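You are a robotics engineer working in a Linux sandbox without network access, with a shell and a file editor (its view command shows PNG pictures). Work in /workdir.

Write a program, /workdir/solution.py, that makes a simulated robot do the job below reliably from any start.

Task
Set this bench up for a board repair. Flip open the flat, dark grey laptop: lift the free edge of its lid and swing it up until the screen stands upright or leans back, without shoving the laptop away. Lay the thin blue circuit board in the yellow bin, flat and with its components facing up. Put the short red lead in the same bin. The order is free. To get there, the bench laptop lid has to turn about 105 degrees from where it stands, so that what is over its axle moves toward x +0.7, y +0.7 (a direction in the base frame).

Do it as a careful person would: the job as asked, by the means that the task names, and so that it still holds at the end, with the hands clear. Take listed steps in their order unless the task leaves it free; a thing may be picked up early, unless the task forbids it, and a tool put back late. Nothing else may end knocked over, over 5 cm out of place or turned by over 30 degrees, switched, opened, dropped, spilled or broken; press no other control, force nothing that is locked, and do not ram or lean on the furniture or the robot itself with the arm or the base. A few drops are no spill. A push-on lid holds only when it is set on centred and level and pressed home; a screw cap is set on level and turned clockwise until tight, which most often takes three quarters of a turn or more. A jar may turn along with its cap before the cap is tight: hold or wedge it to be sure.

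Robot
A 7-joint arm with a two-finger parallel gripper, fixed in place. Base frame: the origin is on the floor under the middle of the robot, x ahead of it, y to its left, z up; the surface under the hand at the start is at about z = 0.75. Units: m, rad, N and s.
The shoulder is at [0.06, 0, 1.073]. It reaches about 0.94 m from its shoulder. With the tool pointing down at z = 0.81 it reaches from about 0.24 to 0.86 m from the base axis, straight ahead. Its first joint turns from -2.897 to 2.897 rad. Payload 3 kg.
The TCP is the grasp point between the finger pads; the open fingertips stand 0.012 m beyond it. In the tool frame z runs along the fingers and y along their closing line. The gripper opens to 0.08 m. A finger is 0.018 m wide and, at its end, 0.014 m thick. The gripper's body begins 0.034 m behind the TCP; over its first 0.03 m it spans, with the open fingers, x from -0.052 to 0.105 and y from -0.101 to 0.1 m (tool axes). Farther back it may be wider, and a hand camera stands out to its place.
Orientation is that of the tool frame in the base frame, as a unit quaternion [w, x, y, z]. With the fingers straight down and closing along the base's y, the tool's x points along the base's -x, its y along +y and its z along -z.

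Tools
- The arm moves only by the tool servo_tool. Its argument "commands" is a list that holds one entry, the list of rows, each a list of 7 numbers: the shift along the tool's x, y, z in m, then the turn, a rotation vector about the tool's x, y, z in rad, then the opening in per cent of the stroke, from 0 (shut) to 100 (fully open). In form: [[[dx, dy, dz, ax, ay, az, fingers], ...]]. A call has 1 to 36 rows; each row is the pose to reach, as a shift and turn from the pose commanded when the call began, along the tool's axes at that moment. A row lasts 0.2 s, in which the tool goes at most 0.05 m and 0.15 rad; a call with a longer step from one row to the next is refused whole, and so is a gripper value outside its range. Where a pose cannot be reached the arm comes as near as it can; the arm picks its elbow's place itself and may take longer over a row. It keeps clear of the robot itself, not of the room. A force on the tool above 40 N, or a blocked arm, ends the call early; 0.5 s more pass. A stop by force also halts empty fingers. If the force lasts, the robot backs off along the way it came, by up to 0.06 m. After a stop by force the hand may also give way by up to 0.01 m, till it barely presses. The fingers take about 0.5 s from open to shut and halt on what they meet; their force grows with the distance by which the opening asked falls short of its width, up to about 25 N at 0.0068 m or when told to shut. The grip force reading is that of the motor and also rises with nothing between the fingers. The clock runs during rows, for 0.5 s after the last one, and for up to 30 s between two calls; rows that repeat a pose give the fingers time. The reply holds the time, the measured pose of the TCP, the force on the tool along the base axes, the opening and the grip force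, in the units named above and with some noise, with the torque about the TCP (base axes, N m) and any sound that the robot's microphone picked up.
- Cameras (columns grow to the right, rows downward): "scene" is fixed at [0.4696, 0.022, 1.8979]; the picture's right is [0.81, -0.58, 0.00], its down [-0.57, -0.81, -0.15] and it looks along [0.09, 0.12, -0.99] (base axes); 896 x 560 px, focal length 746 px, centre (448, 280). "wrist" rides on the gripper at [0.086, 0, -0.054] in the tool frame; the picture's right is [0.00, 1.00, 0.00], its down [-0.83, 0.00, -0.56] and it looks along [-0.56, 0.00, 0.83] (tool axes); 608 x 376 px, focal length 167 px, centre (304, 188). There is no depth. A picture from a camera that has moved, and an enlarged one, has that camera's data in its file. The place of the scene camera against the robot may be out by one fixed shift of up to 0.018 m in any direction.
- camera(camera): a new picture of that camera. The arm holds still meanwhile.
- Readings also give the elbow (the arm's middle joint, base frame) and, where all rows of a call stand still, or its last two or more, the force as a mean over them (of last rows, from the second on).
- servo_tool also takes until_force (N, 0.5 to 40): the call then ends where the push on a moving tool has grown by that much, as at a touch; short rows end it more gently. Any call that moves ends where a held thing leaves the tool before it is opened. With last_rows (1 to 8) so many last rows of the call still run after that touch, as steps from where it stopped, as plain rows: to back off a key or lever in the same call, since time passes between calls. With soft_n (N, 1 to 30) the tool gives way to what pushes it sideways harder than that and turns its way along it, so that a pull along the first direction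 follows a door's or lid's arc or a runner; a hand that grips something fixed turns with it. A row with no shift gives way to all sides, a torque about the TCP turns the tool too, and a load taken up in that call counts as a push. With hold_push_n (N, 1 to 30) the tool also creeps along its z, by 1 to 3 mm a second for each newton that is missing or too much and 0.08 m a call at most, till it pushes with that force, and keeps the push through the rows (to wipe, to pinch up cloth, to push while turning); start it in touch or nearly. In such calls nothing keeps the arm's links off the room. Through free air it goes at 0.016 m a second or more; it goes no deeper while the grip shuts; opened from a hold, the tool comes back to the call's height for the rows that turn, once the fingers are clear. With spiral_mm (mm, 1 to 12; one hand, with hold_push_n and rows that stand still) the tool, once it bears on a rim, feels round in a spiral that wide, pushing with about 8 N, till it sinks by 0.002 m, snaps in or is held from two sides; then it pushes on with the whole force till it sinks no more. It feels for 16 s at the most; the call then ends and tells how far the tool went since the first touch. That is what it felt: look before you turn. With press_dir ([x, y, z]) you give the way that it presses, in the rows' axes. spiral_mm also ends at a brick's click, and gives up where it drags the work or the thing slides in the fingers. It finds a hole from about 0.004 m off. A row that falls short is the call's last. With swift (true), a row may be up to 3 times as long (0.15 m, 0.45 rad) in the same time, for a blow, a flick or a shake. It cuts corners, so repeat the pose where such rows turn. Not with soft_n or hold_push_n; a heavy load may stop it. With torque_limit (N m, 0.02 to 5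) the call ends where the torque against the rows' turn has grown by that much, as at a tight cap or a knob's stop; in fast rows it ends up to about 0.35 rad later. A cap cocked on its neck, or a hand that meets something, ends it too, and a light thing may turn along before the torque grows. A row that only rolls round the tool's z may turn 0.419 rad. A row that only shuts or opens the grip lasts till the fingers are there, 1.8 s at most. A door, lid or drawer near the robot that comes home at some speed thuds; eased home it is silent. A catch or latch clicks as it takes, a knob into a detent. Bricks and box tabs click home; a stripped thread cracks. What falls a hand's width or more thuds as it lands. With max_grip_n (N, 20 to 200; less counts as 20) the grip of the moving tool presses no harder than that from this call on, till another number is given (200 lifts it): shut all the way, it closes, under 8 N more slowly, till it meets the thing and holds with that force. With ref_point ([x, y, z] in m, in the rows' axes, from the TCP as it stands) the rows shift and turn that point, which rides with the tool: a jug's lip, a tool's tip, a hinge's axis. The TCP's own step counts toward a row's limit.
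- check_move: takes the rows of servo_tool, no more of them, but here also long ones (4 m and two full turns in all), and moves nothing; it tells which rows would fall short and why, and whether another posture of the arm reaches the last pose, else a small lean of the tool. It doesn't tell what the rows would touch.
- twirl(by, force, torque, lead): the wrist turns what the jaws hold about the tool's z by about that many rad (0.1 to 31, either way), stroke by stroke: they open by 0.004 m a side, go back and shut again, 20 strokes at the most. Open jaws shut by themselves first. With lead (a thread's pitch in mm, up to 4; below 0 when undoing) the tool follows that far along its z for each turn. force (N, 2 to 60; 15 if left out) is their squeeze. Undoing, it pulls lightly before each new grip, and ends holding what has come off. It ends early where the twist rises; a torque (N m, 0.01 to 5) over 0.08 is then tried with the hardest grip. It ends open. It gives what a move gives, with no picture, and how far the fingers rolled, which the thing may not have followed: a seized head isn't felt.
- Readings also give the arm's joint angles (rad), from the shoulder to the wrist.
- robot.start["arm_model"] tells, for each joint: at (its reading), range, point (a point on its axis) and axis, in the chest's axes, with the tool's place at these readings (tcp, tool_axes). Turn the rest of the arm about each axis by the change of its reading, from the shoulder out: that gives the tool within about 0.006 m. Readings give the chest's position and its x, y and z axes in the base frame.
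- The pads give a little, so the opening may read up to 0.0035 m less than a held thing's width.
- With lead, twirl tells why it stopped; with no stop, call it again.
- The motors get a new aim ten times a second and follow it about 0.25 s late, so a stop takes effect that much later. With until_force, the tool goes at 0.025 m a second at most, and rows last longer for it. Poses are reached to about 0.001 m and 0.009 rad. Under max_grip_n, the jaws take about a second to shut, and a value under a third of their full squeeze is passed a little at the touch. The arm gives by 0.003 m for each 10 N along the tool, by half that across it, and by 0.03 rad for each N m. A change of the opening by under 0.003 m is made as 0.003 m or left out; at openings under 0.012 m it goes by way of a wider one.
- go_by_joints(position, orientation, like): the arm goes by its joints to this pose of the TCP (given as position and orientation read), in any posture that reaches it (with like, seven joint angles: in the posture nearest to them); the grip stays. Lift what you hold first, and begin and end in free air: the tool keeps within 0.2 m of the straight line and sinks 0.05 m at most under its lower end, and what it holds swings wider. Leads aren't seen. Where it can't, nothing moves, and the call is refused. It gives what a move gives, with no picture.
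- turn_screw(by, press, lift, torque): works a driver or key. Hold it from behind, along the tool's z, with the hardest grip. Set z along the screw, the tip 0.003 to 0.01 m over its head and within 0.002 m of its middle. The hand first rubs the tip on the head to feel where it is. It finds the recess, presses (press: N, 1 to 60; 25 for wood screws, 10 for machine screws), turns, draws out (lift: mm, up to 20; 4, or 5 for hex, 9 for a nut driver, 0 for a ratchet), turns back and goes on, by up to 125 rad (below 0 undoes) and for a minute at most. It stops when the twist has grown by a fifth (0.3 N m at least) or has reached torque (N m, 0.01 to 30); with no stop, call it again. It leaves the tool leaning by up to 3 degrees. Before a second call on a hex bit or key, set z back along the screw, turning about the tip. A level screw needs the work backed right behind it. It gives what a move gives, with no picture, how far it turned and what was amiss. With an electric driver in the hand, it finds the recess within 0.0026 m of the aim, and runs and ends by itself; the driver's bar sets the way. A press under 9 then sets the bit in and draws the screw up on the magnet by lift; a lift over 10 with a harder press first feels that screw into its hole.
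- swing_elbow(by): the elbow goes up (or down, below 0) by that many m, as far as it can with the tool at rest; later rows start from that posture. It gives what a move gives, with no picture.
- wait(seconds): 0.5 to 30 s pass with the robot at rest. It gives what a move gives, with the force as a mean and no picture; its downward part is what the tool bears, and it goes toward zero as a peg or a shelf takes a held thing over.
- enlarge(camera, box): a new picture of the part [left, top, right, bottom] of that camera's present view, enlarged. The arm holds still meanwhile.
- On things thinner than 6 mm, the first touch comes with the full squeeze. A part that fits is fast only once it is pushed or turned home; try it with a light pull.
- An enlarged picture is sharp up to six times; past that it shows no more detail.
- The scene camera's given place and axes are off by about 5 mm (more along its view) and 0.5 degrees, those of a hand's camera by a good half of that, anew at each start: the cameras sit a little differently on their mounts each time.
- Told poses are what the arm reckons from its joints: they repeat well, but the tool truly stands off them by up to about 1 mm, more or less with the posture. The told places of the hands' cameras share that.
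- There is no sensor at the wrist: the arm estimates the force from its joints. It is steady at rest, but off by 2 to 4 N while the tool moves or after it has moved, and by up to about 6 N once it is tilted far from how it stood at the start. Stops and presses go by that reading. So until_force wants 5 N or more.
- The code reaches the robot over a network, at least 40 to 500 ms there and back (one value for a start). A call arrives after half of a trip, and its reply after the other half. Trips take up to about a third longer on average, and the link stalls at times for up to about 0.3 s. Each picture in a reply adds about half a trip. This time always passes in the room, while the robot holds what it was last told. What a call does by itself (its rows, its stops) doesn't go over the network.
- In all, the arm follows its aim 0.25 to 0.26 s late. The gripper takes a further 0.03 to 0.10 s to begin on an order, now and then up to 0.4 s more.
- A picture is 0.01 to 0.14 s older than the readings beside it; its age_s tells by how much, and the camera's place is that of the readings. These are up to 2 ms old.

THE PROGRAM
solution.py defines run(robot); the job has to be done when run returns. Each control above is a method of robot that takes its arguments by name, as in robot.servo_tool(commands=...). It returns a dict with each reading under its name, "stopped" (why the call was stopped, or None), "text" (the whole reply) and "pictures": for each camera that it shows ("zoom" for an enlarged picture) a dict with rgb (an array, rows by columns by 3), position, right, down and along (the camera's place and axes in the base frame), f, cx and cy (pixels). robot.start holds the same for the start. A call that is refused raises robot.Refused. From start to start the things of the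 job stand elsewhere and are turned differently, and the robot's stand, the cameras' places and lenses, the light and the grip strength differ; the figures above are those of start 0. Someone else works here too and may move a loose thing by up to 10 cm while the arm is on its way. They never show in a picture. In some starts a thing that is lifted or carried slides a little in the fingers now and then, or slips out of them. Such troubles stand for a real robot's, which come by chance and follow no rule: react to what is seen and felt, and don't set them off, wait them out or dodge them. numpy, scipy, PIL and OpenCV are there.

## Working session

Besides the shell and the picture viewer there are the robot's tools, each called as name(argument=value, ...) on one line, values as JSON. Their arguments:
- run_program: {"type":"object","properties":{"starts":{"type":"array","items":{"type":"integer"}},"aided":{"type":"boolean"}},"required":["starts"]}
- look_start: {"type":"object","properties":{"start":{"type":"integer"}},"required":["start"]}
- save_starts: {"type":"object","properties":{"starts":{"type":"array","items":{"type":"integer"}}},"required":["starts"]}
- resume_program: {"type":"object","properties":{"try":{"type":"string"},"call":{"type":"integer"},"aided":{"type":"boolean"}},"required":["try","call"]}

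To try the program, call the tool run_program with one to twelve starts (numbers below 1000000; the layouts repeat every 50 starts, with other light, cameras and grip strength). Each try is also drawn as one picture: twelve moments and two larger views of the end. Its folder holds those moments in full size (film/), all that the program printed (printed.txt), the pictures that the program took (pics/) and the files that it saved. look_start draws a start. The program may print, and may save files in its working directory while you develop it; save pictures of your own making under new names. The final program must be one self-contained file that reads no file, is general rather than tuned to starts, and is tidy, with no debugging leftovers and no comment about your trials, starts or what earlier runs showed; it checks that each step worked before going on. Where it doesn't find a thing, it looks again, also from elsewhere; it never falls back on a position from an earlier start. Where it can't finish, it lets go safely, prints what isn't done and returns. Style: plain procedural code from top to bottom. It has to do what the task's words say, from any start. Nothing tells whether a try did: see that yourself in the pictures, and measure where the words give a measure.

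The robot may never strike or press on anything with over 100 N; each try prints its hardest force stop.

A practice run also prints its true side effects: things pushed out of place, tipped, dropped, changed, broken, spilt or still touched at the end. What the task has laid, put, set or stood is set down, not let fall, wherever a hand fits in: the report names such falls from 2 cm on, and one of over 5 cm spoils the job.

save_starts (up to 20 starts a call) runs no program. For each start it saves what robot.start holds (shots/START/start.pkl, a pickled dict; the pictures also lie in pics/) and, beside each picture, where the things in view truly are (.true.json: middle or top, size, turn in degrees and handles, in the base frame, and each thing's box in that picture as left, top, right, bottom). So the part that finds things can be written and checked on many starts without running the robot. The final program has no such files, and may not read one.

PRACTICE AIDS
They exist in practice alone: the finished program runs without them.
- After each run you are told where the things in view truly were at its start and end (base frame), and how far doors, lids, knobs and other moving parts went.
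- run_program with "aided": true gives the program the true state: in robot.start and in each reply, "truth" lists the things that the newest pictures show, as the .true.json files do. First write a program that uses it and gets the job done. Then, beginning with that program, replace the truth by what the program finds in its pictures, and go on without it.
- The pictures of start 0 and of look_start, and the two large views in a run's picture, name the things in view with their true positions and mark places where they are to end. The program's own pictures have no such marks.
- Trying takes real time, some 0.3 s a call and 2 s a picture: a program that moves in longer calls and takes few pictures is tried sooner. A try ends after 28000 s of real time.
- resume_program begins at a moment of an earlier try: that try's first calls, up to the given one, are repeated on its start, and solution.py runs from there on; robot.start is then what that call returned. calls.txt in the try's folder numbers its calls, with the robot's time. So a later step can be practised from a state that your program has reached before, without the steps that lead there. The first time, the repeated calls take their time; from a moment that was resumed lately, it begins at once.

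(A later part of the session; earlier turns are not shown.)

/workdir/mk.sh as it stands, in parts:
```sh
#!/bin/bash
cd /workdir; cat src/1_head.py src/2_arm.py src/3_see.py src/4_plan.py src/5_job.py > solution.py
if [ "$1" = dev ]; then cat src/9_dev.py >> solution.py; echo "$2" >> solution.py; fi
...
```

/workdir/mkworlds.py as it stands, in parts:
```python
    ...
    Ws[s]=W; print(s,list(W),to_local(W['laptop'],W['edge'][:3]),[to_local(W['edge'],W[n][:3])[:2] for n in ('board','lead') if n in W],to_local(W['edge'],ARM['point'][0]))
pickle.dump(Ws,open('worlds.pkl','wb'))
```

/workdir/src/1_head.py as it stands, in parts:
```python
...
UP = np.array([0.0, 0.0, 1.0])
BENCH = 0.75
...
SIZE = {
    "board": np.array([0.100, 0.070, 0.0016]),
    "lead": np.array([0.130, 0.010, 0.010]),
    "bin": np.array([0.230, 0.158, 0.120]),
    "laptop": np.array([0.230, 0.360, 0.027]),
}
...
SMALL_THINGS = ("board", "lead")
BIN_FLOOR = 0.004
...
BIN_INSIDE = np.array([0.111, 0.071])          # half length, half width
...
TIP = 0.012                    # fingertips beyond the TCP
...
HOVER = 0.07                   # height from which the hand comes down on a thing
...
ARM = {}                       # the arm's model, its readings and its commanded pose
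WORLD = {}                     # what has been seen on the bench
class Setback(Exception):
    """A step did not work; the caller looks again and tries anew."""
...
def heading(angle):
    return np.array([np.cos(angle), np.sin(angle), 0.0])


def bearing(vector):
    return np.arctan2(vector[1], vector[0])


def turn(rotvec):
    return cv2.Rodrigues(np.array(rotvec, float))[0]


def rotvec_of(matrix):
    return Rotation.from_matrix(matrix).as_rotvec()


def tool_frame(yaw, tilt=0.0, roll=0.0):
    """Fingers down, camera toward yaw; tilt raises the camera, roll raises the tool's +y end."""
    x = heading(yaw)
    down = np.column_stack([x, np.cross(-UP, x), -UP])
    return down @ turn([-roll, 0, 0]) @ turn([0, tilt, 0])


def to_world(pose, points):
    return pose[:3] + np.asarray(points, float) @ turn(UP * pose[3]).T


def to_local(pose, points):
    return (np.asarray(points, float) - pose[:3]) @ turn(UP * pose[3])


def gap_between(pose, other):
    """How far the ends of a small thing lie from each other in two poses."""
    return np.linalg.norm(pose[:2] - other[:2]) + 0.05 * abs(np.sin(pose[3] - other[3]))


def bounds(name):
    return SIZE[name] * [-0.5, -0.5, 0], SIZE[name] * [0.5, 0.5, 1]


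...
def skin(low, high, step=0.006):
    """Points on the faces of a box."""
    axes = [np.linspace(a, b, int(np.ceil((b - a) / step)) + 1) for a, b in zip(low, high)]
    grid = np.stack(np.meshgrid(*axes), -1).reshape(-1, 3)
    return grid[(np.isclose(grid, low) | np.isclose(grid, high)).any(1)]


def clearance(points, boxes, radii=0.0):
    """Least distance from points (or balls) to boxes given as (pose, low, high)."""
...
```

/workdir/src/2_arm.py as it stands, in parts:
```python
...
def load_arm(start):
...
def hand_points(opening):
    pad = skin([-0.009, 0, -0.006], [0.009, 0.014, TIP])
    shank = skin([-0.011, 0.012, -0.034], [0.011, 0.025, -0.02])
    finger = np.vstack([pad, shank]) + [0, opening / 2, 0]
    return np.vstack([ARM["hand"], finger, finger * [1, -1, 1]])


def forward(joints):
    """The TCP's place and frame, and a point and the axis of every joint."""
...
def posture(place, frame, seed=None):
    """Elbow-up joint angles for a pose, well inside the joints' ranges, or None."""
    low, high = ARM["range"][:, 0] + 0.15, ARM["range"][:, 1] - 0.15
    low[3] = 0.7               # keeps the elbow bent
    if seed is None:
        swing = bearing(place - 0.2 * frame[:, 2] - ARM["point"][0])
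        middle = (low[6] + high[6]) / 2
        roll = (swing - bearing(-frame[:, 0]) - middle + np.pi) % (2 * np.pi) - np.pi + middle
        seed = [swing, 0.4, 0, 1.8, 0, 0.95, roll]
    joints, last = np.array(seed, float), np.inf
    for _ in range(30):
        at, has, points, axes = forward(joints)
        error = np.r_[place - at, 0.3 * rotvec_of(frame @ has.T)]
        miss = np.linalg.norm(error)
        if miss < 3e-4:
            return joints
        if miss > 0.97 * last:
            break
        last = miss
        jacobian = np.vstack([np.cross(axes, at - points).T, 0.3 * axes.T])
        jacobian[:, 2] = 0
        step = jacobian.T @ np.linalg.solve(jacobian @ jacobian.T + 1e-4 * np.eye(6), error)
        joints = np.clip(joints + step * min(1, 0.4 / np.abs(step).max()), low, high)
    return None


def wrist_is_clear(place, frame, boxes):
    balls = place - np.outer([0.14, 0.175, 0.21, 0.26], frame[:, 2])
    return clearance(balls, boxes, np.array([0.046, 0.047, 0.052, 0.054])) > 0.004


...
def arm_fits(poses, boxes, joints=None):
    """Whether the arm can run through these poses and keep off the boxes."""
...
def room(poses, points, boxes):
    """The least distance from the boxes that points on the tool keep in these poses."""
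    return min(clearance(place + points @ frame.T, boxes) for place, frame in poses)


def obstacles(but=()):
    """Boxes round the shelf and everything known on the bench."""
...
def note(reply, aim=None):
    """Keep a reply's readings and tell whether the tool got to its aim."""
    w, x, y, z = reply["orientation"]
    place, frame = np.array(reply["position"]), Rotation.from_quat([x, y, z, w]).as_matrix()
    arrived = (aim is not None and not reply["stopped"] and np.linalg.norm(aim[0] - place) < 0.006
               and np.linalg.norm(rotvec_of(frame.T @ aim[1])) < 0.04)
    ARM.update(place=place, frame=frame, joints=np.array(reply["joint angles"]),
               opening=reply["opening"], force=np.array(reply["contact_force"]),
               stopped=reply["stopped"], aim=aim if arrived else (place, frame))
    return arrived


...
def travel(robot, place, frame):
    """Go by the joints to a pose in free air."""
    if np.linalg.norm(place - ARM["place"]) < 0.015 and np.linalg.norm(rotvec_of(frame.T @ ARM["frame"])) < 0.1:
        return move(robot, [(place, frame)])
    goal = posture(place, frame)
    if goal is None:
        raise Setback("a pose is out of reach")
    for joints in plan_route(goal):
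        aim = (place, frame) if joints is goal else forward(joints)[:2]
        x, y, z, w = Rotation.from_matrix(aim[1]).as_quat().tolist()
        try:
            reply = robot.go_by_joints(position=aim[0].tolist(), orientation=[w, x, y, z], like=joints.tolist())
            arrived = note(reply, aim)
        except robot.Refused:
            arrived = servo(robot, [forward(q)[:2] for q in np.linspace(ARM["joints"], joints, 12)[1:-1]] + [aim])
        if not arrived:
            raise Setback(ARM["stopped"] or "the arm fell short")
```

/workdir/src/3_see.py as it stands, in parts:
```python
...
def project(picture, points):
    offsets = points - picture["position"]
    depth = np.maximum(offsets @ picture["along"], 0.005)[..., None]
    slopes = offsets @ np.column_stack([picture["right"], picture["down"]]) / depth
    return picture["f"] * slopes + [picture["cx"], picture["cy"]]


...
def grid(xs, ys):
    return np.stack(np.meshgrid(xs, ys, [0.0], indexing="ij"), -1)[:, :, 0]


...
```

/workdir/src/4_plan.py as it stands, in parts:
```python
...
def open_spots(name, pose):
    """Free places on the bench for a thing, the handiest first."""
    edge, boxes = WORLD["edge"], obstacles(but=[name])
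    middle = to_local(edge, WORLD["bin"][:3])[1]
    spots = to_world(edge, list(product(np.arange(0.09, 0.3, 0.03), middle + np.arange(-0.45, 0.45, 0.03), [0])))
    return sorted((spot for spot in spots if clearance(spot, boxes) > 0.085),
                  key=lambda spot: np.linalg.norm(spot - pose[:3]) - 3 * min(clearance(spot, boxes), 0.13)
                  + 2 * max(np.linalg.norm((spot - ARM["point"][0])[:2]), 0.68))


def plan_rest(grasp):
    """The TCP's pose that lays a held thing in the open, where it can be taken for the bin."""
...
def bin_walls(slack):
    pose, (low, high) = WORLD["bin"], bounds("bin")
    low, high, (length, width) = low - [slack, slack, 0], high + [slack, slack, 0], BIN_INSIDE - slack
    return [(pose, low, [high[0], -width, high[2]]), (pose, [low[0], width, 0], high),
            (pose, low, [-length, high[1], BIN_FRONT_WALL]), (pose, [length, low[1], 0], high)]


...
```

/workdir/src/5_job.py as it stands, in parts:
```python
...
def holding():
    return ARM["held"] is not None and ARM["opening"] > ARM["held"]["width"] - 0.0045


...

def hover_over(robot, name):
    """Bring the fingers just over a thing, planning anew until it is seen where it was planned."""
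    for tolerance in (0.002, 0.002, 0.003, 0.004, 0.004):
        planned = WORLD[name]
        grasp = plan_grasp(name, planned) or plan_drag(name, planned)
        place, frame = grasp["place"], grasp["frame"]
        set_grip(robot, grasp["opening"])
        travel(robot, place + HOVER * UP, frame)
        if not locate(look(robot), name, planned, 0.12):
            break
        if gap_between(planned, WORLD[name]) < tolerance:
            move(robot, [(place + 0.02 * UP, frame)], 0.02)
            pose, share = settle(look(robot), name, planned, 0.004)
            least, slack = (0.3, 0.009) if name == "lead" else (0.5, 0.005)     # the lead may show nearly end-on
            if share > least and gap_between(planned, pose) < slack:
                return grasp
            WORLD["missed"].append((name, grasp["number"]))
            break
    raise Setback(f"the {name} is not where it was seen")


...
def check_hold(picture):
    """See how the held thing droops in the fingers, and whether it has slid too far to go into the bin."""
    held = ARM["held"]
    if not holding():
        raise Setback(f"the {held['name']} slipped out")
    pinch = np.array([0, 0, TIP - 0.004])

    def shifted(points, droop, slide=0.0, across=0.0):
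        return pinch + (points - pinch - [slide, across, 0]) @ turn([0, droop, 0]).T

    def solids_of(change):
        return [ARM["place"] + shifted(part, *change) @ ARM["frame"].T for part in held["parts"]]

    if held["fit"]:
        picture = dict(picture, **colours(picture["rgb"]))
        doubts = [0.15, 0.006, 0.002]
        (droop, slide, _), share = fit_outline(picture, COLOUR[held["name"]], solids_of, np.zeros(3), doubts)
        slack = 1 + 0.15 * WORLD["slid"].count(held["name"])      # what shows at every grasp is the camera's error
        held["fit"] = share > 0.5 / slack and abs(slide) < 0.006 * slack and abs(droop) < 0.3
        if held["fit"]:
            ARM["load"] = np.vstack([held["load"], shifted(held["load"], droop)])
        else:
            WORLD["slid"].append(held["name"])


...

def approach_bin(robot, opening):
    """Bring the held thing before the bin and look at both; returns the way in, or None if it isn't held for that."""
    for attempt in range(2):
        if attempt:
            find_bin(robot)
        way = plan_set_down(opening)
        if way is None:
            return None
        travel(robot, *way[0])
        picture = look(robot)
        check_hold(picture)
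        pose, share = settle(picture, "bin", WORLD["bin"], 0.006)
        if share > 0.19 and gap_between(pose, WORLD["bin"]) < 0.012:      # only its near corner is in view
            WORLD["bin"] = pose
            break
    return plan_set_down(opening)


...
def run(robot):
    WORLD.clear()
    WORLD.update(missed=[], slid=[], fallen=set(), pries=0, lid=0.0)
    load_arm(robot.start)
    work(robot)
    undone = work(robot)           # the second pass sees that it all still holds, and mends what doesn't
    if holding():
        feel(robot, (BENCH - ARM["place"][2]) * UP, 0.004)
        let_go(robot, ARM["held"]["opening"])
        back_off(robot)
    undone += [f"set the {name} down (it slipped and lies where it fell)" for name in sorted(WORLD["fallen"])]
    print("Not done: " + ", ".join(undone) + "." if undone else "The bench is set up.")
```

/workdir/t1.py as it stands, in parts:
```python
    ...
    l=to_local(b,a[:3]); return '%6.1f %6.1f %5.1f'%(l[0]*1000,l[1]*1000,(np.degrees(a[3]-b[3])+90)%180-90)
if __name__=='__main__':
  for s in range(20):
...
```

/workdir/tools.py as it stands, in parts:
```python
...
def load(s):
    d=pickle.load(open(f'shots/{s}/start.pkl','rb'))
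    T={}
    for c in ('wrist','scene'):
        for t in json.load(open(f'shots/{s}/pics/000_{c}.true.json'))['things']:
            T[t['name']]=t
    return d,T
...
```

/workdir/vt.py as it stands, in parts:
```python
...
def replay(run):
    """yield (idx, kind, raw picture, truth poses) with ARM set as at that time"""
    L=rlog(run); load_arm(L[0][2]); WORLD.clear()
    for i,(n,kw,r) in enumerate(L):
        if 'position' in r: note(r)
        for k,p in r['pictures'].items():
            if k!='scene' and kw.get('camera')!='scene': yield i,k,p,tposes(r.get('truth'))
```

```bash
cd /workdir && cat > fuzz.py <<'EOF'
# kinematic fuzzer: fake robot, truth-based perception. usage: fuzz.py first last [v]
import os; os.environ['OMP_NUM_THREADS']=os.environ['OPENBLAS_NUM_THREADS']='1'
from vt import *
import vt, sys, copy, collections, traceback
cv2.setNumThreads(1)
Ws=pickle.load(open('worlds.pkl','rb')); V=len(sys.argv)>3
def say(*a):
    if V: print('   ',*a)
def ik(p,f,q):
    q=q.copy()
    for _ in range(25):
        at,has,pts,ax=forward(q); e=np.r_[p-at,0.3*rotvec_of(f@has.T)]
        if np.linalg.norm(e)<1e-4: break
        J=np.vstack([np.cross(ax,at-pts).T,0.3*ax.T]); w=np.array([1,1,.35,1,1,1,1]); J=J*w
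        s=w*(J.T@np.linalg.solve(J@J.T+1e-4*np.eye(6),e)); q=np.clip(q+s*min(1,.3/np.abs(s).max()),*ARM['range'].T)
    return q
def free(T,n,pose):
    boxes=[(T[k],*bounds(k)) for k in SIZE if k!=n and k in T]+T['clutter']
    pts=to_world(pose,skin(*bounds(n),0.01)); d=to_local(T['edge'],pts)[:,0]
    return clearance(pts,boxes)>0.008 and to_local(T['edge'],pose[:3])[0]>0.035 and d.min()>-0.025 and d.max()<0.56
class Fake:
    class Refused(Exception): pass
    def __init__(s,start,T,rng):
        s.start=start; s.q=np.array(start['joint angles']); s.op=.08; s.T=T; s.rng=rng; s.held=None; s.cmd=None; s.n=0; s.notes=[]; s.grasp=None
        s.slippy=rng.random()<.3; s.mover={n:rng.random()<p for n,p in (('board',.4),('lead',.25),('bin',.1))}
    def reply(s,stopped=None):
        p,f=forward(s.q)[:2]; x,y,z,w=Rotation.from_matrix(f).as_quat(); s.n+=1
        return {'position':p.round(4),'orientation':np.round([w,x,y,z],3),'joint angles':s.q.round(3),'opening':s.op,'contact_force':[0,0,0],'stopped':stopped}
    def pose_of_held(s):
        p,f=forward(s.q)[:2]; n,c,d=s.held; c=p+f@c; return np.r_[c[:2],BENCH,bearing(f@d)]
    def release(s,fall=False):
        n=s.held[0]; pose=s.pose_of_held(); inside=(np.abs(to_local(s.T['bin'],pose[:3])[:2])<BIN_INSIDE).all()
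        if fall:
            pose+=s.rng.normal(size=4)*[.008,.008,0,.2]
            if not free(s.T,n,pose): return
            s.op=0
        pose[2]+=BIN_FLOOR*inside; s.T[n]=pose; s.held=None
    def hit(s,q,what):
        p,f=forward(q)[:2]; T=s.T
        old=WORLD['bin'] if 'bin' in WORLD else None; WORLD['bin']=T['bin']; walls=bin_walls(-0.001)
        if old is None: del WORLD['bin']
        else: WORLD['bin']=old
        B={'bin':walls,'tray':T['clutter'],'shelf':[(T['edge'],[.417,-2,.273],[2,2,1])]}
        if not s.lidwork: B['laptop']=[(T['laptop'],*bounds('laptop'))]
        c=p+hand_points(s.op)[::3]@f.T
        for k,b in B.items():
            if clearance(c,b)<=0 and ('hit',k,what) not in s.notes: s.notes.append(('hit',k,what)); say('HIT',k,what)
    lidwork=False
    def servo_tool(s,commands,until_force=None):
        p0,f0=s.cmd or forward(s.q)[:2]; who=[sys._getframe(i).f_code.co_name for i in (2,3)]
        for i,row in enumerate(commands[0]):
            p,f=p0+f0@row[:3],f0@turn(row[3:6]); q=ik(p,f,s.q); want=row[6]/100*.08
            if s.held and want>s.op+.002: s.release()
            if not s.held:
                g=s.grasp
                if want==0 and s.op>0 and g and gap_between(g['seen'],s.T[g['name']])<.006:
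                    pose=s.T[g['name']]+g['pose']-g['seen']; s.held=(g['name'],(pose[:3]-p)@f,heading(pose[3])@f); s.op=g['width']-.001
                else: s.op=want
            if until_force and who[0]=='feel':
                low=(p+hand_points(s.op)@f.T)[:,2].min()
                if low<BENCH+(.003 if who[1]=='drag' else 0) or who[1]=='pry_lid' and abs((p-p0)[2])<1e-4 and np.linalg.norm(p-p0)>.009:
                    s.q=q; s.cmd=None; return s.reply('force')
            s.q=q
            if i%2==0: s.hit(q,who[1])
            if np.linalg.norm(forward(q)[0]-p)>.004: s.cmd=None; return s.reply()
        s.cmd=p,f
        return s.reply()
    def go_by_joints(s,position,orientation,like):
        w,x,y,z=orientation; f=Rotation.from_quat([x,y,z,w]).as_matrix(); q=np.array(like); q[2]+=s.rng.normal()*.02
        q=ik(np.array(position),f,q); who=sys._getframe(2).f_code.co_name
        for k in np.linspace(s.q,q,8)[1:]: s.hit(k,'go '+who)
        if s.held and s.slippy and s.rng.random()<.3:
            s.q=s.q+s.rng.random()*(q-s.q); s.release(True); say('slip')
        n={'hover_over':s.name,'approach_bin':'bin'}.get(who)
        if s.mover.get(n) and not (n=='bin' and s.name!='board'):
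            s.mover[n]=False
            for _ in range(30):
                pose=s.T[n]+np.r_[s.rng.uniform(.04,.1)*heading(s.rng.uniform(0,7)),0]
                if free(s.T,n,pose) and (n!='bin' or clearance(position+hand_points(s.op)@f.T,[(pose,*bounds('bin'))])>.02): s.T[n]=pose; say('moved',n); s.notes.append('moved '+n); break
        s.q=q; s.cmd=np.array(position),f
        return s.reply()
    name=None
R=None
def cam():
    p,f=ARM['place'],ARM['frame']
    return dict(position=p+f@[.086,0,-.054],right=f@[0,1,0],down=f@[-.83,0,-.56],along=f@[-.56,0,.83],f=167,cx=304,cy=188)
def shown(pic,n):
    px=project(pic,to_world(R.T[n],skin(*bounds(n),.03))); return ((px>0)&(px<[608,376])).all(1).mean()
def noisy(n):
    k=max(.3,min(1.5,np.linalg.norm(ARM['place']-R.T[n][:3])/.25)); pose=R.T[n]+R.rng.normal(size=4)*[.001,.001,0,.005]*k
    if n=='lead' and np.cos(pose[3]-R.T['edge'][3])<0: pose[3]+=np.pi
    return pose
def f_locate(pic,n,near,reach):
    if shown(pic,n)>.75 and (np.abs(R.T[n][:2]-near[:2]).max()<reach+.06 or n in WORLD and gap_between(WORLD[n],R.T[n])<.01): WORLD[n]=noisy(n); return True
    say('not located',n); return False
def f_settle(pic,n,pose,doubt):
    return (noisy(n),.9) if gap_between(pose,R.T[n])<3*doubt else (pose,.1)
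def f_fit_laptop(pic): WORLD.update(laptop=noisy('laptop'),lid=R.T['lid']); return True
def f_edge(pic,inside): WORLD['edge']=R.T['edge']+R.rng.normal(size=4)*[.002,.002,0,.005]
def f_clutter(pic): WORLD['clutter']=R.T['clutter']
def f_hold(pic):
    h=ARM['held']
    if not holding(): raise Setback('slipped out')
    if h['fit'] and R.slippy and R.rng.random()<.2: h['fit']=False; say('slid')
_pick,_drag,_unhook,_stow,_open,_print=pick_up,drag,unhook,stow,open_laptop,print
def f_pick(robot,g):
    R.grasp=dict(g,seen=WORLD[g['name']]); say('pick',g['name'],g['fit'],g['frame'][:,2],R.q)
    try: _pick(robot,g)
    finally: R.grasp=None
def f_drag(robot,t): _drag(robot,t); R.T[t['name']]=R.T[t['name']]+np.r_[t['shift'],R.rng.normal()*.1]; R.notes.append('drag'); say('drag')
def f_unhook(robot,st):
    _unhook(robot,st); R.T['lid']=np.radians(R.rng.uniform(5,9)) if sys._getframe(1).f_code.co_name=='pry_lid' else WORLD['lid']
def f_stow(robot,n): R.name=n; R.lidwork=False; say('stow',n,to_local(R.T['edge'],R.T[n][:3])); return _stow(robot,n)
def f_open(robot): R.lidwork=True; return _open(robot)
def f_print(t): R.out.append(t); say(t,[f.name for f in traceback.extract_tb(sys.exc_info()[2])] if sys.exc_info()[2] else '',R.q)
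vars(vt).update(look=lambda r:cam(),locate=f_locate,settle=f_settle,fit_laptop=f_fit_laptop,find_edge=f_edge,find_clutter=f_clutter,check_hold=f_hold,pick_up=f_pick,drag=f_drag,unhook=f_unhook,stow=f_stow,open_laptop=f_open,print=f_print)
def world(seed):
    rng=np.random.default_rng(seed); s=seed%30; d,_=load(s); load_arm(d); T=copy.deepcopy(Ws[s]); e=T['edge']; e[3]=T['laptop'][3]
    e[:3]=to_world(e,[0,to_local(e,T['bin'][:3])[1],0]); T['lid']=0.
    shift=np.r_[rng.uniform(-.03,.03,2),0,0]
    for k in ('edge','bin','laptop'): T[k]=T[k]+shift
    d0=rng.uniform(.12,.21); T['clutter']=[(T['edge'],np.array([d0,-.79,0]),np.array([d0+.19,-.475,.045]))]
    del T['board'],T['lead']
    for n,(a,b) in (('board',([.04,-.28],[.28,.06])),('lead',([.04,-.48],[.42,-.04]))):
        while n not in T:
            pose=np.r_[to_world(T['edge'],np.r_[rng.uniform(a,b),0]),rng.uniform(-np.pi,np.pi)]
            if free(T,n,pose) and np.linalg.norm(pose[:2])<.92: T[n]=pose
    return d,T,rng
if __name__=='__main__':
  for seed in range(int(sys.argv[1]),int(sys.argv[2])+1):
    d,T,rng=world(seed); R=Fake(d,T,rng); R.out=[]; t=time.process_time()
    try: vt.run(R)
    except Exception: R.out.append('CRASH '+traceback.format_exc()[-400:])
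    ok=all((np.abs(to_local(T['bin'],T[n][:3])[:2])<BIN_INSIDE).all() for n in SMALL_THINGS) and T['lid']>1.7 and R.out[-1].startswith('The bench')
    print(seed,'ok' if ok else 'FAIL',R.n,'%.0fs'%(time.process_time()-t),R.notes,dict(collections.Counter(R.out[:-1] if ok else R.out)),flush=True)
EOF
(timeout 500 python3 fuzz.py 0 19 > f0.txt 2>&1 &  timeout 500 python3 fuzz.py 20 39 > f1.txt 2>&1; wait); cat f0.txt f1.txt
```

```text
0 ok 64 8s ['moved lead'] {}
1 ok 90 8s [] {}
2 ok 75 9s ['moved lead'] {}
3 ok 88 11s ['moved board'] {'Setback: slipped out': 1}
4 ok 74 8s [] {}
20 ok 76 8s [] {}
21 ok 93 10s ['moved board'] {}
22 ok 96 10s [] {}
23 ok 62 10s ['moved bin'] {}
24 ok 93 9s ['moved board'] {}
25 ok 102 23s ['drag'] {"Setback: the hand doesn't get at the lead": 2}
26 ok 76 9s ['moved lead'] {}
27 ok 64 8s [] {}
28 ok 89 9s [] {}
29 ok 65 9s [] {}
30 ok 76 9s ['moved board'] {}
31 ok 61 8s ['moved board'] {}
32 ok 105 13s ['moved board', 'drag'] {}
33 ok 86 10s ['moved board', 'moved lead', 'drag'] {}
34 ok 98 14s ['drag'] {}
35 ok 85 14s ['moved board', 'moved bin', 'moved lead'] {}
36 ok 75 8s ['moved lead'] {}
37 ok 98 9s ['moved board'] {'Setback: the board is not where it was seen': 1}
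38 ok 77 8s ['moved lead'] {}
39 ok 58 8s [] {}
```

```bash
cd /workdir && (timeout -s INT 100 python3 -u fuzz.py 5 5 v 2>&1 | tail -50 > f0.txt & timeout 100 python3 -u fuzz.py 25 25 v > f1.txt 2>&1; wait); cat f0.txt f1.txt
```

```text
    stow board [ 0.1086 -0.2617  0.    ]
    moved board
    pick board True [-0.0519  0.0466 -0.9976] [0.0934 0.9597 0.0142 1.3328 0.0511 0.8967 0.8003]
    stow board [ 0.3064 -0.0041  0.004 ]
    stow lead [ 0.2053 -0.0514  0.    ]
    Setback: the hand doesn't get at the lead ['persist', 'f_stow', 'stow', 'hover_over', 'plan_drag'] [ 0.3412  0.1995  0.0109  2.0862 -0.0029  0.856  -0.4296]
    stow lead [ 0.2053 -0.0514  0.    ]
    Setback: the hand doesn't get at the lead ['persist', 'f_stow', 'stow', 'hover_over', 'plan_drag'] [ 0.3423  0.204   0.011   2.0798 -0.003   0.8579 -0.4284]
    stow lead [ 0.2053 -0.0514  0.    ]
    Setback: the hand doesn't get at the lead ['persist', 'f_stow', 'stow', 'hover_over', 'plan_drag'] [ 0.34    0.2015  0.0108  2.0832 -0.003   0.8569 -0.431 ]
    stow lead [ 0.2053 -0.0514  0.    ]
Traceback (most recent call last):
  File "/workdir/fuzz.py", line 132, in <module>
    try: vt.run(R)
         ~~~~~~^^^
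  File "<string>", line 1123, in run
  File "<string>", line 1112, in work
  File "<string>", line 1097, in persist
  File "/workdir/fuzz.py", line 113, in f_stow
    def f_stow(robot,n): R.name=n; R.lidwork=False; say('stow',n,to_local(R.T['edge'],R.T[n][:3])); return _stow(robot,n)
                                                                                                           ~~~~~^^^^^^^^^
  File "<string>", line 987, in stow
  File "<string>", line 862, in hover_over
  File "<string>", line 707, in plan_drag
  File "<string>", line 205, in arm_fits
  File "<string>", line 182, in posture
KeyboardInterrupt
    stow board [ 0.1283 -0.2793  0.    ]
    pick board True [ 0.0246  0.0653 -0.9976] [-0.0909  0.9526  0.009   1.3631  0.0828  0.8087  1.7884]
    slid
    stow board [ 0.115  -0.2696  0.    ]
    pick board True [ 0.0249  0.0652 -0.9976] [-0.0759  0.898  -0.0157  1.4667  0.1153  0.761   1.7667]
    stow board [ 0.2702 -0.0054  0.004 ]
    stow lead [ 0.4165 -0.1337  0.    ]
    Setback: the hand doesn't get at the lead ['persist', 'f_stow', 'stow', 'hover_over', 'plan_drag'] [ 0.2075  0.6982  0.0056  1.3027 -0.0039  1.1407 -0.5738]
    stow lead [ 0.4165 -0.1337  0.    ]
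    Setback: the hand doesn't get at the lead ['persist', 'f_stow', 'stow', 'hover_over', 'plan_drag'] [ 0.2101  0.6878  0.0057  1.3202 -0.0039  1.1336 -0.571 ]
    stow lead [ 0.4165 -0.1337  0.    ]
    drag
    stow lead [ 0.3593 -0.1517  0.    ]
    pick lead False [-0.1007  0.028  -0.9945] [ 0.2111  1.101  -0.0109  1.0611  0.0657  1.0736 -2.6989]
    stow lead [ 0.1454 -0.2373  0.    ]
    pick lead True [-0.0673  0.0184 -0.9976] [-0.0107  0.7257 -0.0249  1.779   0.0508  0.7055  0.1975]
    stow lead [ 0.2309 -0.008   0.004 ]
    stow board [ 0.2702 -0.0054  0.004 ]
    stow lead [ 0.2309 -0.008   0.004 ]
    The bench is set up.  [ 0.2324 -0.5272  0.0049  2.6842  0.1066  0.8593 -0.6149]
25 ok 102 24s ['drag'] {"Setback: the hand doesn't get at the lead": 2}
```

```bash
cd /workdir && cat > t27.py <<'EOF'
from fuzz import *
import builtins
for s,W in Ws.items():
    o=[]
    for n in SMALL_THINGS:
        pts=to_world(W[n],skin(*bounds(n)))
        o.append([round(float(clearance(pts,[(W[k],*bounds(k))])),3) for k in SIZE if k!=n]+[round(float(to_local(W['edge'],pts)[:,0].min()),3),round(float(np.linalg.norm(W[n][:2])),2)])
    print(s,o)
d,T,rng=world(5); WORLD.update(T,missed=[])
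print(to_local(T['bin'],T['lead'][:3]),np.degrees(T['lead'][3]-T['bin'][3]),clearance(to_world(T['lead'],skin(*bounds('lead'))),[(T['bin'],*bounds('bin'))]))
EOF
python3 t27.py
```

```text
0 [[0.379, 0.086, 0.063, 0.014, 0.51], [0.379, 0.288, 0.492, 0.241, 0.94]]
1 [[0.125, 0.136, 0.327, 0.1, 0.76], [0.125, 0.336, 0.526, 0.057, 0.9]]
2 [[0.269, 0.176, 0.205, 0.001, 0.59], [0.269, 0.125, 0.319, 0.331, 0.91]]
3 [[0.269, 0.144, 0.189, 0.029, 0.61], [0.269, 0.106, 0.301, 0.371, 0.95]]
4 [[0.121, 0.075, 0.058, 0.025, 0.64], [0.121, 0.061, 0.254, 0.185, 0.86]]
5 [[0.133, 0.096, 0.126, 0.012, 0.56], [0.133, 0.106, 0.303, 0.187, 0.79]]
6 [[0.23, 0.032, 0.014, 0.069, 0.6], [0.23, 0.074, 0.268, 0.289, 0.9]]
7 [[0.054, 0.1, 0.232, -0.008, 0.58], [0.054, 0.191, 0.37, 0.076, 0.73]]
8 [[0.102, 0.122, 0.31, 0.137, 0.89], [0.102, 0.195, 0.289, 0.018, 0.78]]
9 [[0.07, 0.118, 0.123, -0.011, 0.44], [0.07, 0.024, 0.096, 0.155, 0.56]]
10 [[0.073, 0.055, 0.156, 0.028, 0.6], [0.073, 0.189, 0.344, 0.063, 0.74]]
11 [[0.17, 0.118, 0.031, 0.012, 0.64], [0.17, 0.054, 0.251, 0.199, 0.93]]
12 [[0.034, 0.062, 0.258, 0.226, 0.76], [0.034, 0.085, 0.262, 0.158, 0.71]]
13 [[0.046, 0.119, 0.146, -0.014, 0.56], [0.046, 0.17, 0.312, 0.024, 0.67]]
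14 [[0.196, 0.041, 0.119, 0.071, 0.64], [0.196, 0.255, 0.428, 0.014, 0.82]]
15 [[0.169, 0.105, 0.084, 0.0, 0.61], [0.169, 0.038, 0.24, 0.246, 0.9]]
16 [[0.14, 0.102, 0.138, 0.005, 0.66], [0.14, 0.031, 0.226, 0.208, 0.87]]
17 [[0.065, 0.104, 0.149, 0.016, 0.58], [0.065, 0.094, 0.287, 0.073, 0.68]]
18 [[0.327, 0.016, 0.019, 0.025, 0.55], [0.327, 0.279, 0.461, 0.057, 0.85]]
19 [[0.203, 0.036, 0.122, 0.072, 0.63], [0.203, 0.229, 0.431, 0.186, 0.87]]
20 [[0.056, 0.083, 0.244, 0.071, 0.65], [0.056, 0.172, 0.376, 0.211, 0.83]]
21 [[0.048, 0.052, 0.252, 0.196, 0.7], [0.048, 0.166, 0.365, 0.232, 0.79]]
22 [[0.085, 0.051, 0.229, 0.072, 0.72], [0.085, 0.178, 0.374, 0.232, 0.93]]
23 [[0.255, 0.068, 0.047, 0.032, 0.47], [0.255, 0.231, 0.386, 0.027, 0.68]]
24 [[0.311, 0.044, 0.135, 0.068, 0.63], [0.311, 0.406, 0.55, 0.011, 0.91]]
25 [[0.142, 0.029, 0.224, 0.188, 0.78], [0.142, 0.242, 0.436, 0.202, 0.92]]
26 [[0.083, 0.024, 0.065, 0.016, 0.5], [0.083, 0.023, 0.227, 0.057, 0.62]]
27 [[0.094, 0.097, 0.014, -0.001, 0.6], [0.094, 0.103, 0.205, 0.116, 0.79]]
28 [[0.1, 0.046, 0.127, 0.005, 0.6], [0.1, 0.06, 0.261, 0.196, 0.82]]
29 [[0.315, 0.052, 0.056, 0.046, 0.53], [0.315, 0.265, 0.469, 0.225, 0.88]]
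[-0.1366 -0.0327  0.    ] 90.16393891907757 0.016473495740088814
```

```bash
cd /workdir && python3 - <<'EOF'
s=open('fuzz.py').read()
s=s.replace("def f_print(t): R.out.append(t); say(t,[f.name for f in traceback.extract_tb(sys.exc_info()[2])] if sys.exc_info()[2] else '',R.q)",
"""class Stuck(Exception): pass
def f_print(t):
    tb=[f.name for f in traceback.extract_tb(sys.exc_info()[2])] if sys.exc_info()[2] else []
    R.out.append(t+' '+'>'.join(tb[3:])); say(t,tb,R.q)
    if R.out[-3:]==[R.out[-1]]*3 and 'slip' not in t:
        n=R.name; T=R.T; pts=to_world(T[n],skin(*bounds(n)))
        R.notes.append('%s inbinframe %s %.0f gaps %s r %.2f'%(n,to_local(T['bin'],T[n][:3])[:2].round(3),np.degrees(T[n][3]-T['bin'][3])%180,[round(float(clearance(pts,b)),3) for b in ([(T['bin'],*bounds('bin'))],[(T['laptop'],*bounds('laptop'))],T['clutter'])],np.linalg.norm(T[n][:2])))
        pickle.dump((dict(WORLD),dict(ARM),n),open(f'stuck/{seed}.pkl','wb')); raise Stuck""")
s=s.replace("    except Exception: R.out","    except Stuck: pass\n    except Exception: R.out").replace("clearance(pts,boxes)>0.008","clearance(pts,boxes)>0.012")
open('fuzz.py','w').write(s)
s=open('src/2_arm.py').read()
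s=s.replace("""    goal = posture(place, frame)
    if goal is None:
        raise""","""    goal = posture(place, frame)
    if goal is None:
        goal = posture(place, frame, ARM["joints"])
    if goal is None:
        raise""")
open('src/2_arm.py','w').write(s)
EOF
mkdir -p stuck; (timeout 3000 python3 fuzz.py 0 199 > f0.txt 2>&1 &  timeout 3000 python3 fuzz.py 200 399 > f1.txt 2>&1; wait); cat f0.txt f1.txt | wc -l
```

```text
Still running in the background as job /tmp/bash_jobs.1000/cdd7d8ce55fa (pid 7602).
```

```bash
cd /workdir && cat f0.txt f1.txt | wc -l; grep -h -e FAIL -e hit f0.txt f1.txt | cut -c1-330
```

```text
214
5 FAIL 25 80s ['moved board', 'lead inbinframe [-0.137 -0.033] 90 gaps [0.016, 0.096, 0.359] r 0.69'] {"Setback: the hand doesn't get at the lead hover_over>plan_drag": 3}
11 FAIL 27 37s ['moved lead', 'lead inbinframe [-0.124 -0.249] 32 gaps [0.131, 0.328, 0.166] r 0.97'] {"Setback: the hand doesn't get at the lead hover_over>plan_drag": 3}
41 FAIL 10 1s ['board inbinframe [-0.182 -0.05 ] 69 gaps [0.016, 0.128, 0.343] r 0.82'] {'Setback: there is no free place on the bench lay_on_bench>plan_rest': 3}
81 FAIL 48 11s ['lead inbinframe [-0.069 -0.001] 97 gaps [0.0, 0.056, 0.4] r 0.58'] {'Setback: there is no place to look from measure_laptop>look_at': 3}
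101 FAIL 8 28s ['moved board', 'board inbinframe [-0.104 -0.183] 99 gaps [0.049, 0.248, 0.221] r 0.97'] {"Setback: the hand doesn't get at the board hover_over>plan_drag": 3}
221 FAIL 11 1s ['board inbinframe [-0.158 -0.151] 83 gaps [0.027, 0.231, 0.253] r 0.89'] {'Setback: there is no free place on the bench lay_on_bench>plan_rest': 3}
247 FAIL 143 42s ['lead inbinframe [ 0.053 -0.119] 2 gaps [0.032, 0.232, 0.349] r 0.82'] {'Setback: slipped out lay_in_bin>approach_bin>f_hold': 3, "Setback: the hand doesn't get at the lead hover_over>plan_drag": 3}
254 FAIL 75 28s ['moved board', 'moved lead', 'lead inbinframe [-0.029 -0.111] 13 gaps [0.013, 0.216, 0.333] r 0.82'] {'Setback: slipped out lay_in_bin>approach_bin>f_hold': 1, "Setback: the hand doesn't get at the lead hover_over>plan_drag": 3}
281 FAIL 28 46s ['moved lead', 'lead inbinframe [-0.283 -0.335] 16 gaps [0.256, 0.45, 0.105] r 0.98'] {"Setback: the hand doesn't get at the lead hover_over>plan_drag": 3}
291 FAIL 42 9s ['moved board', 'lead inbinframe [-0.069 -0.001] 90 gaps [0.0, 0.055, 0.4] r 0.57'] {'Setback: there is no place to look from measure_laptop>look_at': 3}
292 FAIL 11 2s ['board inbinframe [-0.052 -0.188] 40 gaps [0.05, 0.245, 0.221] r 0.84'] {'Setback: there is no free place on the bench lay_on_bench>plan_rest': 3}
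305 FAIL 31 17s ['moved board', 'moved lead', 'lead inbinframe [ 0.021 -0.284] 55 gaps [0.149, 0.354, 0.138] r 0.96'] {"Setback: the hand doesn't get at the lead hover_over>plan_drag": 3}
```

```bash
cd /workdir && while pgrep -f fuzz.py >/dev/null; do sleep 5; done; cat f0.txt f1.txt | wc -l; grep -h -e FAIL -e hit f0.txt f1.txt | cut -c1-260; cat f0.txt f1.txt | grep -o "Setback[^:]*:[^:]*" | sort | uniq -c
```

```text
400
5 FAIL 25 80s ['moved board', 'lead inbinframe [-0.137 -0.033] 90 gaps [0.016, 0.096, 0.359] r 0.69'] {"Setback: the hand doesn't get at the lead hover_over>plan_drag": 3}
11 FAIL 27 37s ['moved lead', 'lead inbinframe [-0.124 -0.249] 32 gaps [0.131, 0.328, 0.166] r 0.97'] {"Setback: the hand doesn't get at the lead hover_over>plan_drag": 3}
41 FAIL 10 1s ['board inbinframe [-0.182 -0.05 ] 69 gaps [0.016, 0.128, 0.343] r 0.82'] {'Setback: there is no free place on the bench lay_on_bench>plan_rest': 3}
81 FAIL 48 11s ['lead inbinframe [-0.069 -0.001] 97 gaps [0.0, 0.056, 0.4] r 0.58'] {'Setback: there is no place to look from measure_laptop>look_at': 3}
101 FAIL 8 28s ['moved board', 'board inbinframe [-0.104 -0.183] 99 gaps [0.049, 0.248, 0.221] r 0.97'] {"Setback: the hand doesn't get at the board hover_over>plan_drag": 3}
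111 FAIL 58 8s ['moved board', 'lead inbinframe [-0.068 -0.   ] 90 gaps [0.0, 0.054, 0.4] r 0.56'] {'Setback: there is no place to look from measure_laptop>look_at': 3}
171 FAIL 43 8s ['lead inbinframe [-0.07   0.002] 91 gaps [0.0, 0.053, 0.402] r 0.57'] {'Setback: there is no place to look from measure_laptop>look_at': 3}
179 FAIL 45 88s ['moved lead', 'lead inbinframe [-0.138  0.008] 88 gaps [0.016, 0.057, 0.399] r 0.65'] {'Setback: the lead is not where it was seen hover_over': 1, "Setback: the hand doesn't get at the lead hover_over>plan_drag": 3}
181 FAIL 24 17s ['moved board', 'lead inbinframe [ 0.059 -0.147] 145 gaps [0.027, 0.224, 0.323] r 0.90'] {"Setback: the hand doesn't get at the lead hover_over>plan_drag": 3}
221 FAIL 11 1s ['board inbinframe [-0.158 -0.151] 83 gaps [0.027, 0.231, 0.253] r 0.89'] {'Setback: there is no free place on the bench lay_on_bench>plan_rest': 3}
247 FAIL 143 42s ['lead inbinframe [ 0.053 -0.119] 2 gaps [0.032, 0.232, 0.349] r 0.82'] {'Setback: slipped out lay_in_bin>approach_bin>f_hold': 3, "Setback: the hand doesn't get at the lead hover_over>plan_drag": 3}
254 FAIL 75 28s ['moved board', 'moved lead', 'lead inbinframe [-0.029 -0.111] 13 gaps [0.013, 0.216, 0.333] r 0.82'] {'Setback: slipped out lay_in_bin>approach_bin>f_hold': 1, "Setback: the hand doesn't get at the lead hover_over>plan_drag": 3}
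281 FAIL 28 46s ['moved lead', 'lead inbinframe [-0.283 -0.335] 16 gaps [0.256, 0.45, 0.105] r 0.98'] {"Setback: the hand doesn't get at the lead hover_over>plan_drag": 3}
291 FAIL 42 9s ['moved board', 'lead inbinframe [-0.069 -0.001] 90 gaps [0.0, 0.055, 0.4] r 0.57'] {'Setback: there is no place to look from measure_laptop>look_at': 3}
292 FAIL 11 2s ['board inbinframe [-0.052 -0.188] 40 gaps [0.05, 0.245, 0.221] r 0.84'] {'Setback: there is no free place on the bench lay_on_bench>plan_rest': 3}
305 FAIL 31 17s ['moved board', 'moved lead', 'lead inbinframe [ 0.021 -0.284] 55 gaps [0.149, 0.354, 0.138] r 0.96'] {"Setback: the hand doesn't get at the lead hover_over>plan_drag": 3}
331 FAIL 45 15s ['moved lead', 'lead inbinframe [ 0.086 -0.147] 164 gaps [0.045, 0.245, 0.347] r 0.89'] {"Setback: the hand doesn't get at the lead hover_over>plan_drag": 3}
378 FAIL 24 14s ['moved board', 'lead inbinframe [ 0.106 -0.145] 145 gaps [0.024, 0.235, 0.342] r 0.91'] {"Setback: the hand doesn't get at the lead hover_over>plan_drag": 3}
     76 Setback: slipped out lay_in_bin>approach_bin>f_hold'
      1 Setback: the arm fell short lay_on_bench>move'
      2 Setback: the arm fell short swing_lid>f_unhook>unhook>move'
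      9 Setback: the board is not where it was seen hover_over'
      1 Setback: the hand doesn't get at the board hover_over>plan_drag"
     11 Setback: the hand doesn't get at the lead hover_over>plan_drag"
      3 Setback: the lead is not where it was seen hover_over'
      1 Setback: the lead slipped out lay_in_bin'
      3 Setback: there is no free place on the bench lay_on_bench>plan_rest'
      4 Setback: there is no place to look from measure_laptop>look_at'
```

```bash
cd /workdir; cat > t28.py <<'EOF'
from vt import *
import vt
def ld(s):
    W,A,n=pickle.load(open(f'stuck/{s}.pkl','rb')); WORLD.clear(); WORLD.update(W); ARM.clear(); ARM.update(A); return n
if __name__=='__main__':
  for s in (81,111,171,291):
    ld(s); e=WORLD['edge']; print(s,to_local(e,ARM['point'][0]),to_local(e,WORLD['laptop'][:3]))
    t=to_local(e,to_world(WORLD['laptop'],[-0.055,-0.22,0]))
    for dd in (-0.06,-0.03,0):
      for tilt in (-0.15,0):
        p=to_world(e,t+[dd,0,0.3]); print('  ',dd,tilt,posture(p,tool_frame(e[3]+np.pi,tilt)))
  for s in (41,221,292):
    n=ld(s); e=WORLD['edge']; h=ARM['held']; print(s,to_local(e,ARM['point'][0]),[to_local(e,WORLD[k][:3])[:2] for k in SIZE],h['frame'][:,2],h['width'],h['fit'],ARM['joints'])
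    print([to_local(e,p)[:2].round(2).tolist() for p in open_spots(n,h['pose'])])
EOF
python3 t28.py
```

```text
81 [-0.2859  0.1651  0.3229] [0.1146 0.2898 0.    ]
   -0.06 -0.15 None
   -0.06 0 [ 0.4604 -0.7963  0.      2.8251 -0.      1.1126 -0.3221]
   -0.03 -0.15 [ 0.4696 -0.779   0.      2.8542  0.0577  0.9242 -0.3444]
   -0.03 0 [ 0.4893 -0.6806  0.      2.7558 -0.      1.0663 -0.2933]
   0 -0.15 [ 0.4978 -0.6616  0.      2.7831  0.0546  0.8766 -0.3167]
   0 0 [ 0.5135 -0.5729  0.      2.6821 -0.      1.0322 -0.269 ]
111 [-0.269   0.161   0.3229] [0.1199 0.2911 0.    ]
   -0.06 -0.15 None
   -0.06 0 [ 0.4752 -0.8523  0.      2.8554 -0.      1.1384 -0.317 ]
   -0.03 -0.15 [ 0.4841 -0.8361  0.      2.8855  0.0557  0.9498 -0.3373]
   -0.03 0 [ 0.5048 -0.7322  0.      2.7878 -0.      1.0858 -0.2874]
   0 -0.15 [ 0.5131 -0.7136  0.      2.8161  0.0528  0.8954 -0.3091]
   0 0 [ 0.5294 -0.6212  0.      2.7161 -0.      1.0465 -0.2628]
171 [-0.2931  0.1285  0.3229] [0.1182 0.2903 0.    ]
   -0.06 -0.15 None
   -0.06 0 [ 0.5906 -0.7898  0.      2.8215 -0.      1.1097 -0.1939]
   -0.03 -0.15 [ 0.5963 -0.7716  0.      2.8513  0.0353  0.9146 -0.2077]
   -0.03 0 [ 0.6081 -0.6711  0.      2.7496 -0.      1.0629 -0.1765]
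   0 -0.15 [ 0.6133 -0.6514  0.      2.7776  0.0334  0.8677 -0.191 ]
   0 0 [ 0.6227 -0.5613  0.      2.6736 -0.      1.0291 -0.1619]
291 [-0.2863  0.1473  0.3229] [0.1175 0.2907 0.    ]
   -0.06 -0.15 None
   -0.06 0 [ 0.5287 -0.8208  0.      2.8386 -0.      1.1236 -0.2593]
   -0.03 -0.15 [ 0.5362 -0.8036  0.      2.8687  0.0464  0.9315 -0.2768]
   -0.03 0 [ 0.5524 -0.7014  0.      2.7689 -0.      1.0739 -0.2355]
   0 -0.15 [ 0.5594 -0.6822  0.      2.797   0.0439  0.8809 -0.2541]
   0 0 [ 0.5723 -0.5908  0.      2.6949 -0.      1.0373 -0.2157]
41 [-0.3835  0.4552  0.323 ] [array([ 0.1607, -0.0733]), array([ 0.1034, -0.1458]), array([0.3349, 0.0039]), array([0.1736, 0.2919])] [-0.0368  0.0593 -0.9976] 0.07 False [-0.048  1.093  0.02   0.934  0.045  1.155  0.958]
[[0.12, 0.0], [0.09, 0.0], [0.24, -0.18], [0.27, -0.21], [0.24, -0.21], [0.27, -0.18], [0.09, -0.3], [0.09, -0.33], [0.27, -0.24], [0.24, -0.24], [0.12, -0.33], [0.12, -0.3], [0.24, -0.27], [0.15, -0.33], [0.27, -0.27], [0.21, -0.27], [0.15, -0.3], [0.21, -0.3], [0.18, -0.33], [0.18, -0.3], [0.24, -0.3], [0.09, -0.36], [0.21, -0.33], [0.12, -0.36], [0.27, -0.3], [0.24, -0.33], [0.15, -0.36], [0.18, -0.36], [0.27, -0.33], [0.21, -0.36], [0.09, -0.39], [0.24, -0.36], [0.12, -0.39], [0.27, -0.36], [0.15, -0.39], [0.18, -0.39], [0.21, -0.39], [0.24, -0.39], [0.27, -0.39]]
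221 [-0.3373  0.4571  0.323 ] [array([ 0.1991, -0.1718]), array([ 0.1029, -0.1139]), array([ 0.3381, -0.0008]), array([0.1747, 0.2909])] [ 0.2709 -0.2588 -0.9272] 0.008 False [-0.095  1.105  0.008  1.015 -0.36   0.748 -2.239]
[[0.18, -0.18], [0.18, -0.21], [0.21, -0.21], [0.21, -0.18], [0.18, -0.24], [0.21, -0.24], [0.24, -0.21], [0.15, -0.24], [0.15, -0.27], [0.18, -0.27], [0.24, -0.24], [0.24, -0.18], [0.09, -0.3], [0.12, -0.27], [0.27, -0.21], [0.21, -0.27], [0.12, -0.3], [0.09, -0.27], [0.15, -0.3], [0.27, -0.24], [0.27, -0.18], [0.24, -0.27], [0.18, -0.3], [0.09, -0.33], [0.21, -0.3], [0.12, -0.33], [0.27, -0.27], [0.15, -0.33], [0.24, -0.3], [0.18, -0.33], [0.09, -0.36], [0.21, -0.33], [0.12, -0.36], [0.27, -0.3], [0.24, -0.33], [0.15, -0.36], [0.09, -0.39], [0.27, -0.33], [0.18, -0.36], [0.21, -0.36], [0.12, -0.39], [0.24, -0.36], [0.09, -0.42], [0.15, -0.39], [0.27, -0.36], [0.18, -0.39], [0.12, -0.42], [0.09, -0.45]]
292 [-0.4285  0.2047  0.3231] [array([ 0.2454, -0.1967]), array([ 0.1068, -0.2287]), array([ 0.2692, -0.0047]), array([0.1127, 0.2856])] [-0.0049  0.1044 -0.9945] 0.07 False [ 0.228  1.053 -0.003  1.021  0.122  1.052 -1.451]
[[0.27, -0.21], [0.24, -0.18], [0.24, -0.21], [0.24, -0.24], [0.27, -0.24], [0.27, -0.18], [0.24, -0.27], [0.21, -0.24], [0.21, -0.27], [0.21, -0.3], [0.27, -0.27], [0.24, -0.3], [0.21, -0.33], [0.18, -0.3], [0.27, -0.3], [0.18, -0.33], [0.24, -0.33], [0.18, -0.36], [0.15, -0.36], [0.27, -0.33], [0.09, -0.39], [0.12, -0.39], [0.21, -0.36], [0.09, -0.42], [0.24, -0.36], [0.15, -0.39], [0.27, -0.36], [0.12, -0.42], [0.09, -0.45]]
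```

```bash
cd /workdir && python3 - <<'EOF'
s=open('src/4_plan.py').read()
s=s.replace("if clearance(spot, boxes) > 0.085),","if clearance(spot, boxes) > 0.045),").replace("np.arange(0.09, 0.3, 0.03), middle","np.arange(0.09, 0.3, 0.03), middle")
open('src/4_plan.py','w').write(s)
EOF
cat > t29.py <<'EOF'
from t28 import *
import sys, collections
for s in (41,221,292):
    n=ld(s); e=WORLD['edge']; t=time.time()
    try: print(s,to_local(e,plan_rest(ARM['held'])[2][:3]),time.time()-t)
    except Setback as x: print(s,x)
for s in (5,179,11,101,281,305,181,247,254,331,378):
    n=ld(s); pose=WORLD[n]; boxes=obstacles(but=[n,'bin'])+bin_walls(0); points=hand_points(0)
    inset = np.maximum(SIZE[n] / 2 - 0.012, 0)
    spots = to_world(pose, np.unique(grid(np.linspace(-1, 1, 5), [-1, 0, 1]).reshape(-1, 3) * inset, axis=0))
    outward = bearing(pose[:3] - ARM["point"][0]); C=collections.Counter(); ok=collections.Counter()
    for lean,way,yaw in product([5,17,30,44],np.arange(-4,5)*0.45,np.arange(-12,12)*np.pi/12):
        frame=turn(np.radians(lean) * heading(outward + way - np.pi / 2)) @ tool_frame(outward + yaw)
        if not (ARM["hand"] @ frame[2]).min() > (points @ frame[2]).min() + 0.008: continue
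        tips = skin([-0.009, -0.01, TIP], [0.009, 0.01, TIP], 0.002) @ frame.T
        for i,spot in enumerate(spots):
            place = spot + 0.8 * SIZE[n][2] * UP - tips[tips[:, 2] < tips[:, 2].min() + 0.002].mean(0)
            w=[(place,frame),(place+HOVER*UP,frame)]
            a=room(w,points,boxes)>0.005; b=all(wrist_is_clear(*p,boxes) for p in w)
            c=a and b and arm_fits(w,boxes); C[(bool(a),b,bool(c))]+=1
            if c: ok[(lean,round(way,1).item())]+=1
    print(s,n,to_local(WORLD['edge'],pose[:3])[:2],dict(C),dict(ok))
EOF
python3 t29.py
```

```text
41 [0.09   0.0339 0.    ] 0.12677502632141113
221 [0.12   0.0292 0.    ] 0.026105642318725586
292 [ 0.21   -0.2147  0.    ] 0.14293599128723145
5 lead [ 0.2052 -0.0519] {(False, True, False): 2261, (False, False, False): 413, (True, True, True): 39, (True, True, False): 32} {(17, 0.0): 3, (17, 0.4): 5, (17, 0.9): 5, (17, 1.4): 3, (30, 0.0): 3, (30, 0.4): 4, (30, 0.9): 7, (30, 1.4): 3, (30, 1.8): 1, (44, 0.9): 3, (44, 1.4): 1, (44, 1.8): 1}
179 lead [ 0.1929 -0.0165] {(False, False, False): 425, (False, True, False): 2234, (True, True, True): 41, (True, True, False): 45} {(17, 0.0): 7, (17, 0.4): 4, (17, 0.9): 3, (30, 0.0): 8, (30, 0.4): 8, (30, 0.9): 7, (44, 0.9): 3, (44, 1.4): 1}
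11 lead [ 0.2493 -0.2635] {(True, True, False): 2635, (True, False, False): 88, (False, False, False): 8, (False, True, False): 14} {}
101 board [ 0.2608 -0.1913] {(True, True, False): 4380, (False, True, False): 2978, (True, False, False): 122, (False, False, False): 755} {}
281 lead [ 0.1078 -0.3695] {(True, True, False): 2735, (False, True, False): 10} {}
305 lead [ 0.3985 -0.2747] {(True, False, False): 1814, (False, False, False): 359, (True, True, False): 417, (False, True, False): 155} {}
181 lead [ 0.4076 -0.1382] {(False, False, False): 2092, (True, False, False): 281, (False, True, False): 361, (True, True, False): 11} {}
247 lead [ 0.3506 -0.1143] {(False, True, False): 969, (False, False, False): 1749, (True, True, True): 13, (True, True, False): 6, (True, False, False): 8} {(30, 1.4): 4, (30, 1.8): 6, (44, 1.8): 3}
254 lead [ 0.3104 -0.1119] {(False, True, False): 971, (False, False, False): 1761, (True, True, True): 11, (True, True, False): 2} {(30, 1.4): 2, (30, 1.8): 7, (44, 1.4): 1, (44, 1.8): 1}
331 lead [ 0.4279 -0.1419] {(False, False, False): 2237, (True, False, False): 294, (False, True, False): 206, (True, True, True): 1, (True, True, False): 7} {(30, 1.4): 1}
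378 lead [ 0.4094 -0.1313] {(False, False, False): 2003, (True, False, False): 385, (False, True, False): 349, (True, True, False): 8} {}
```

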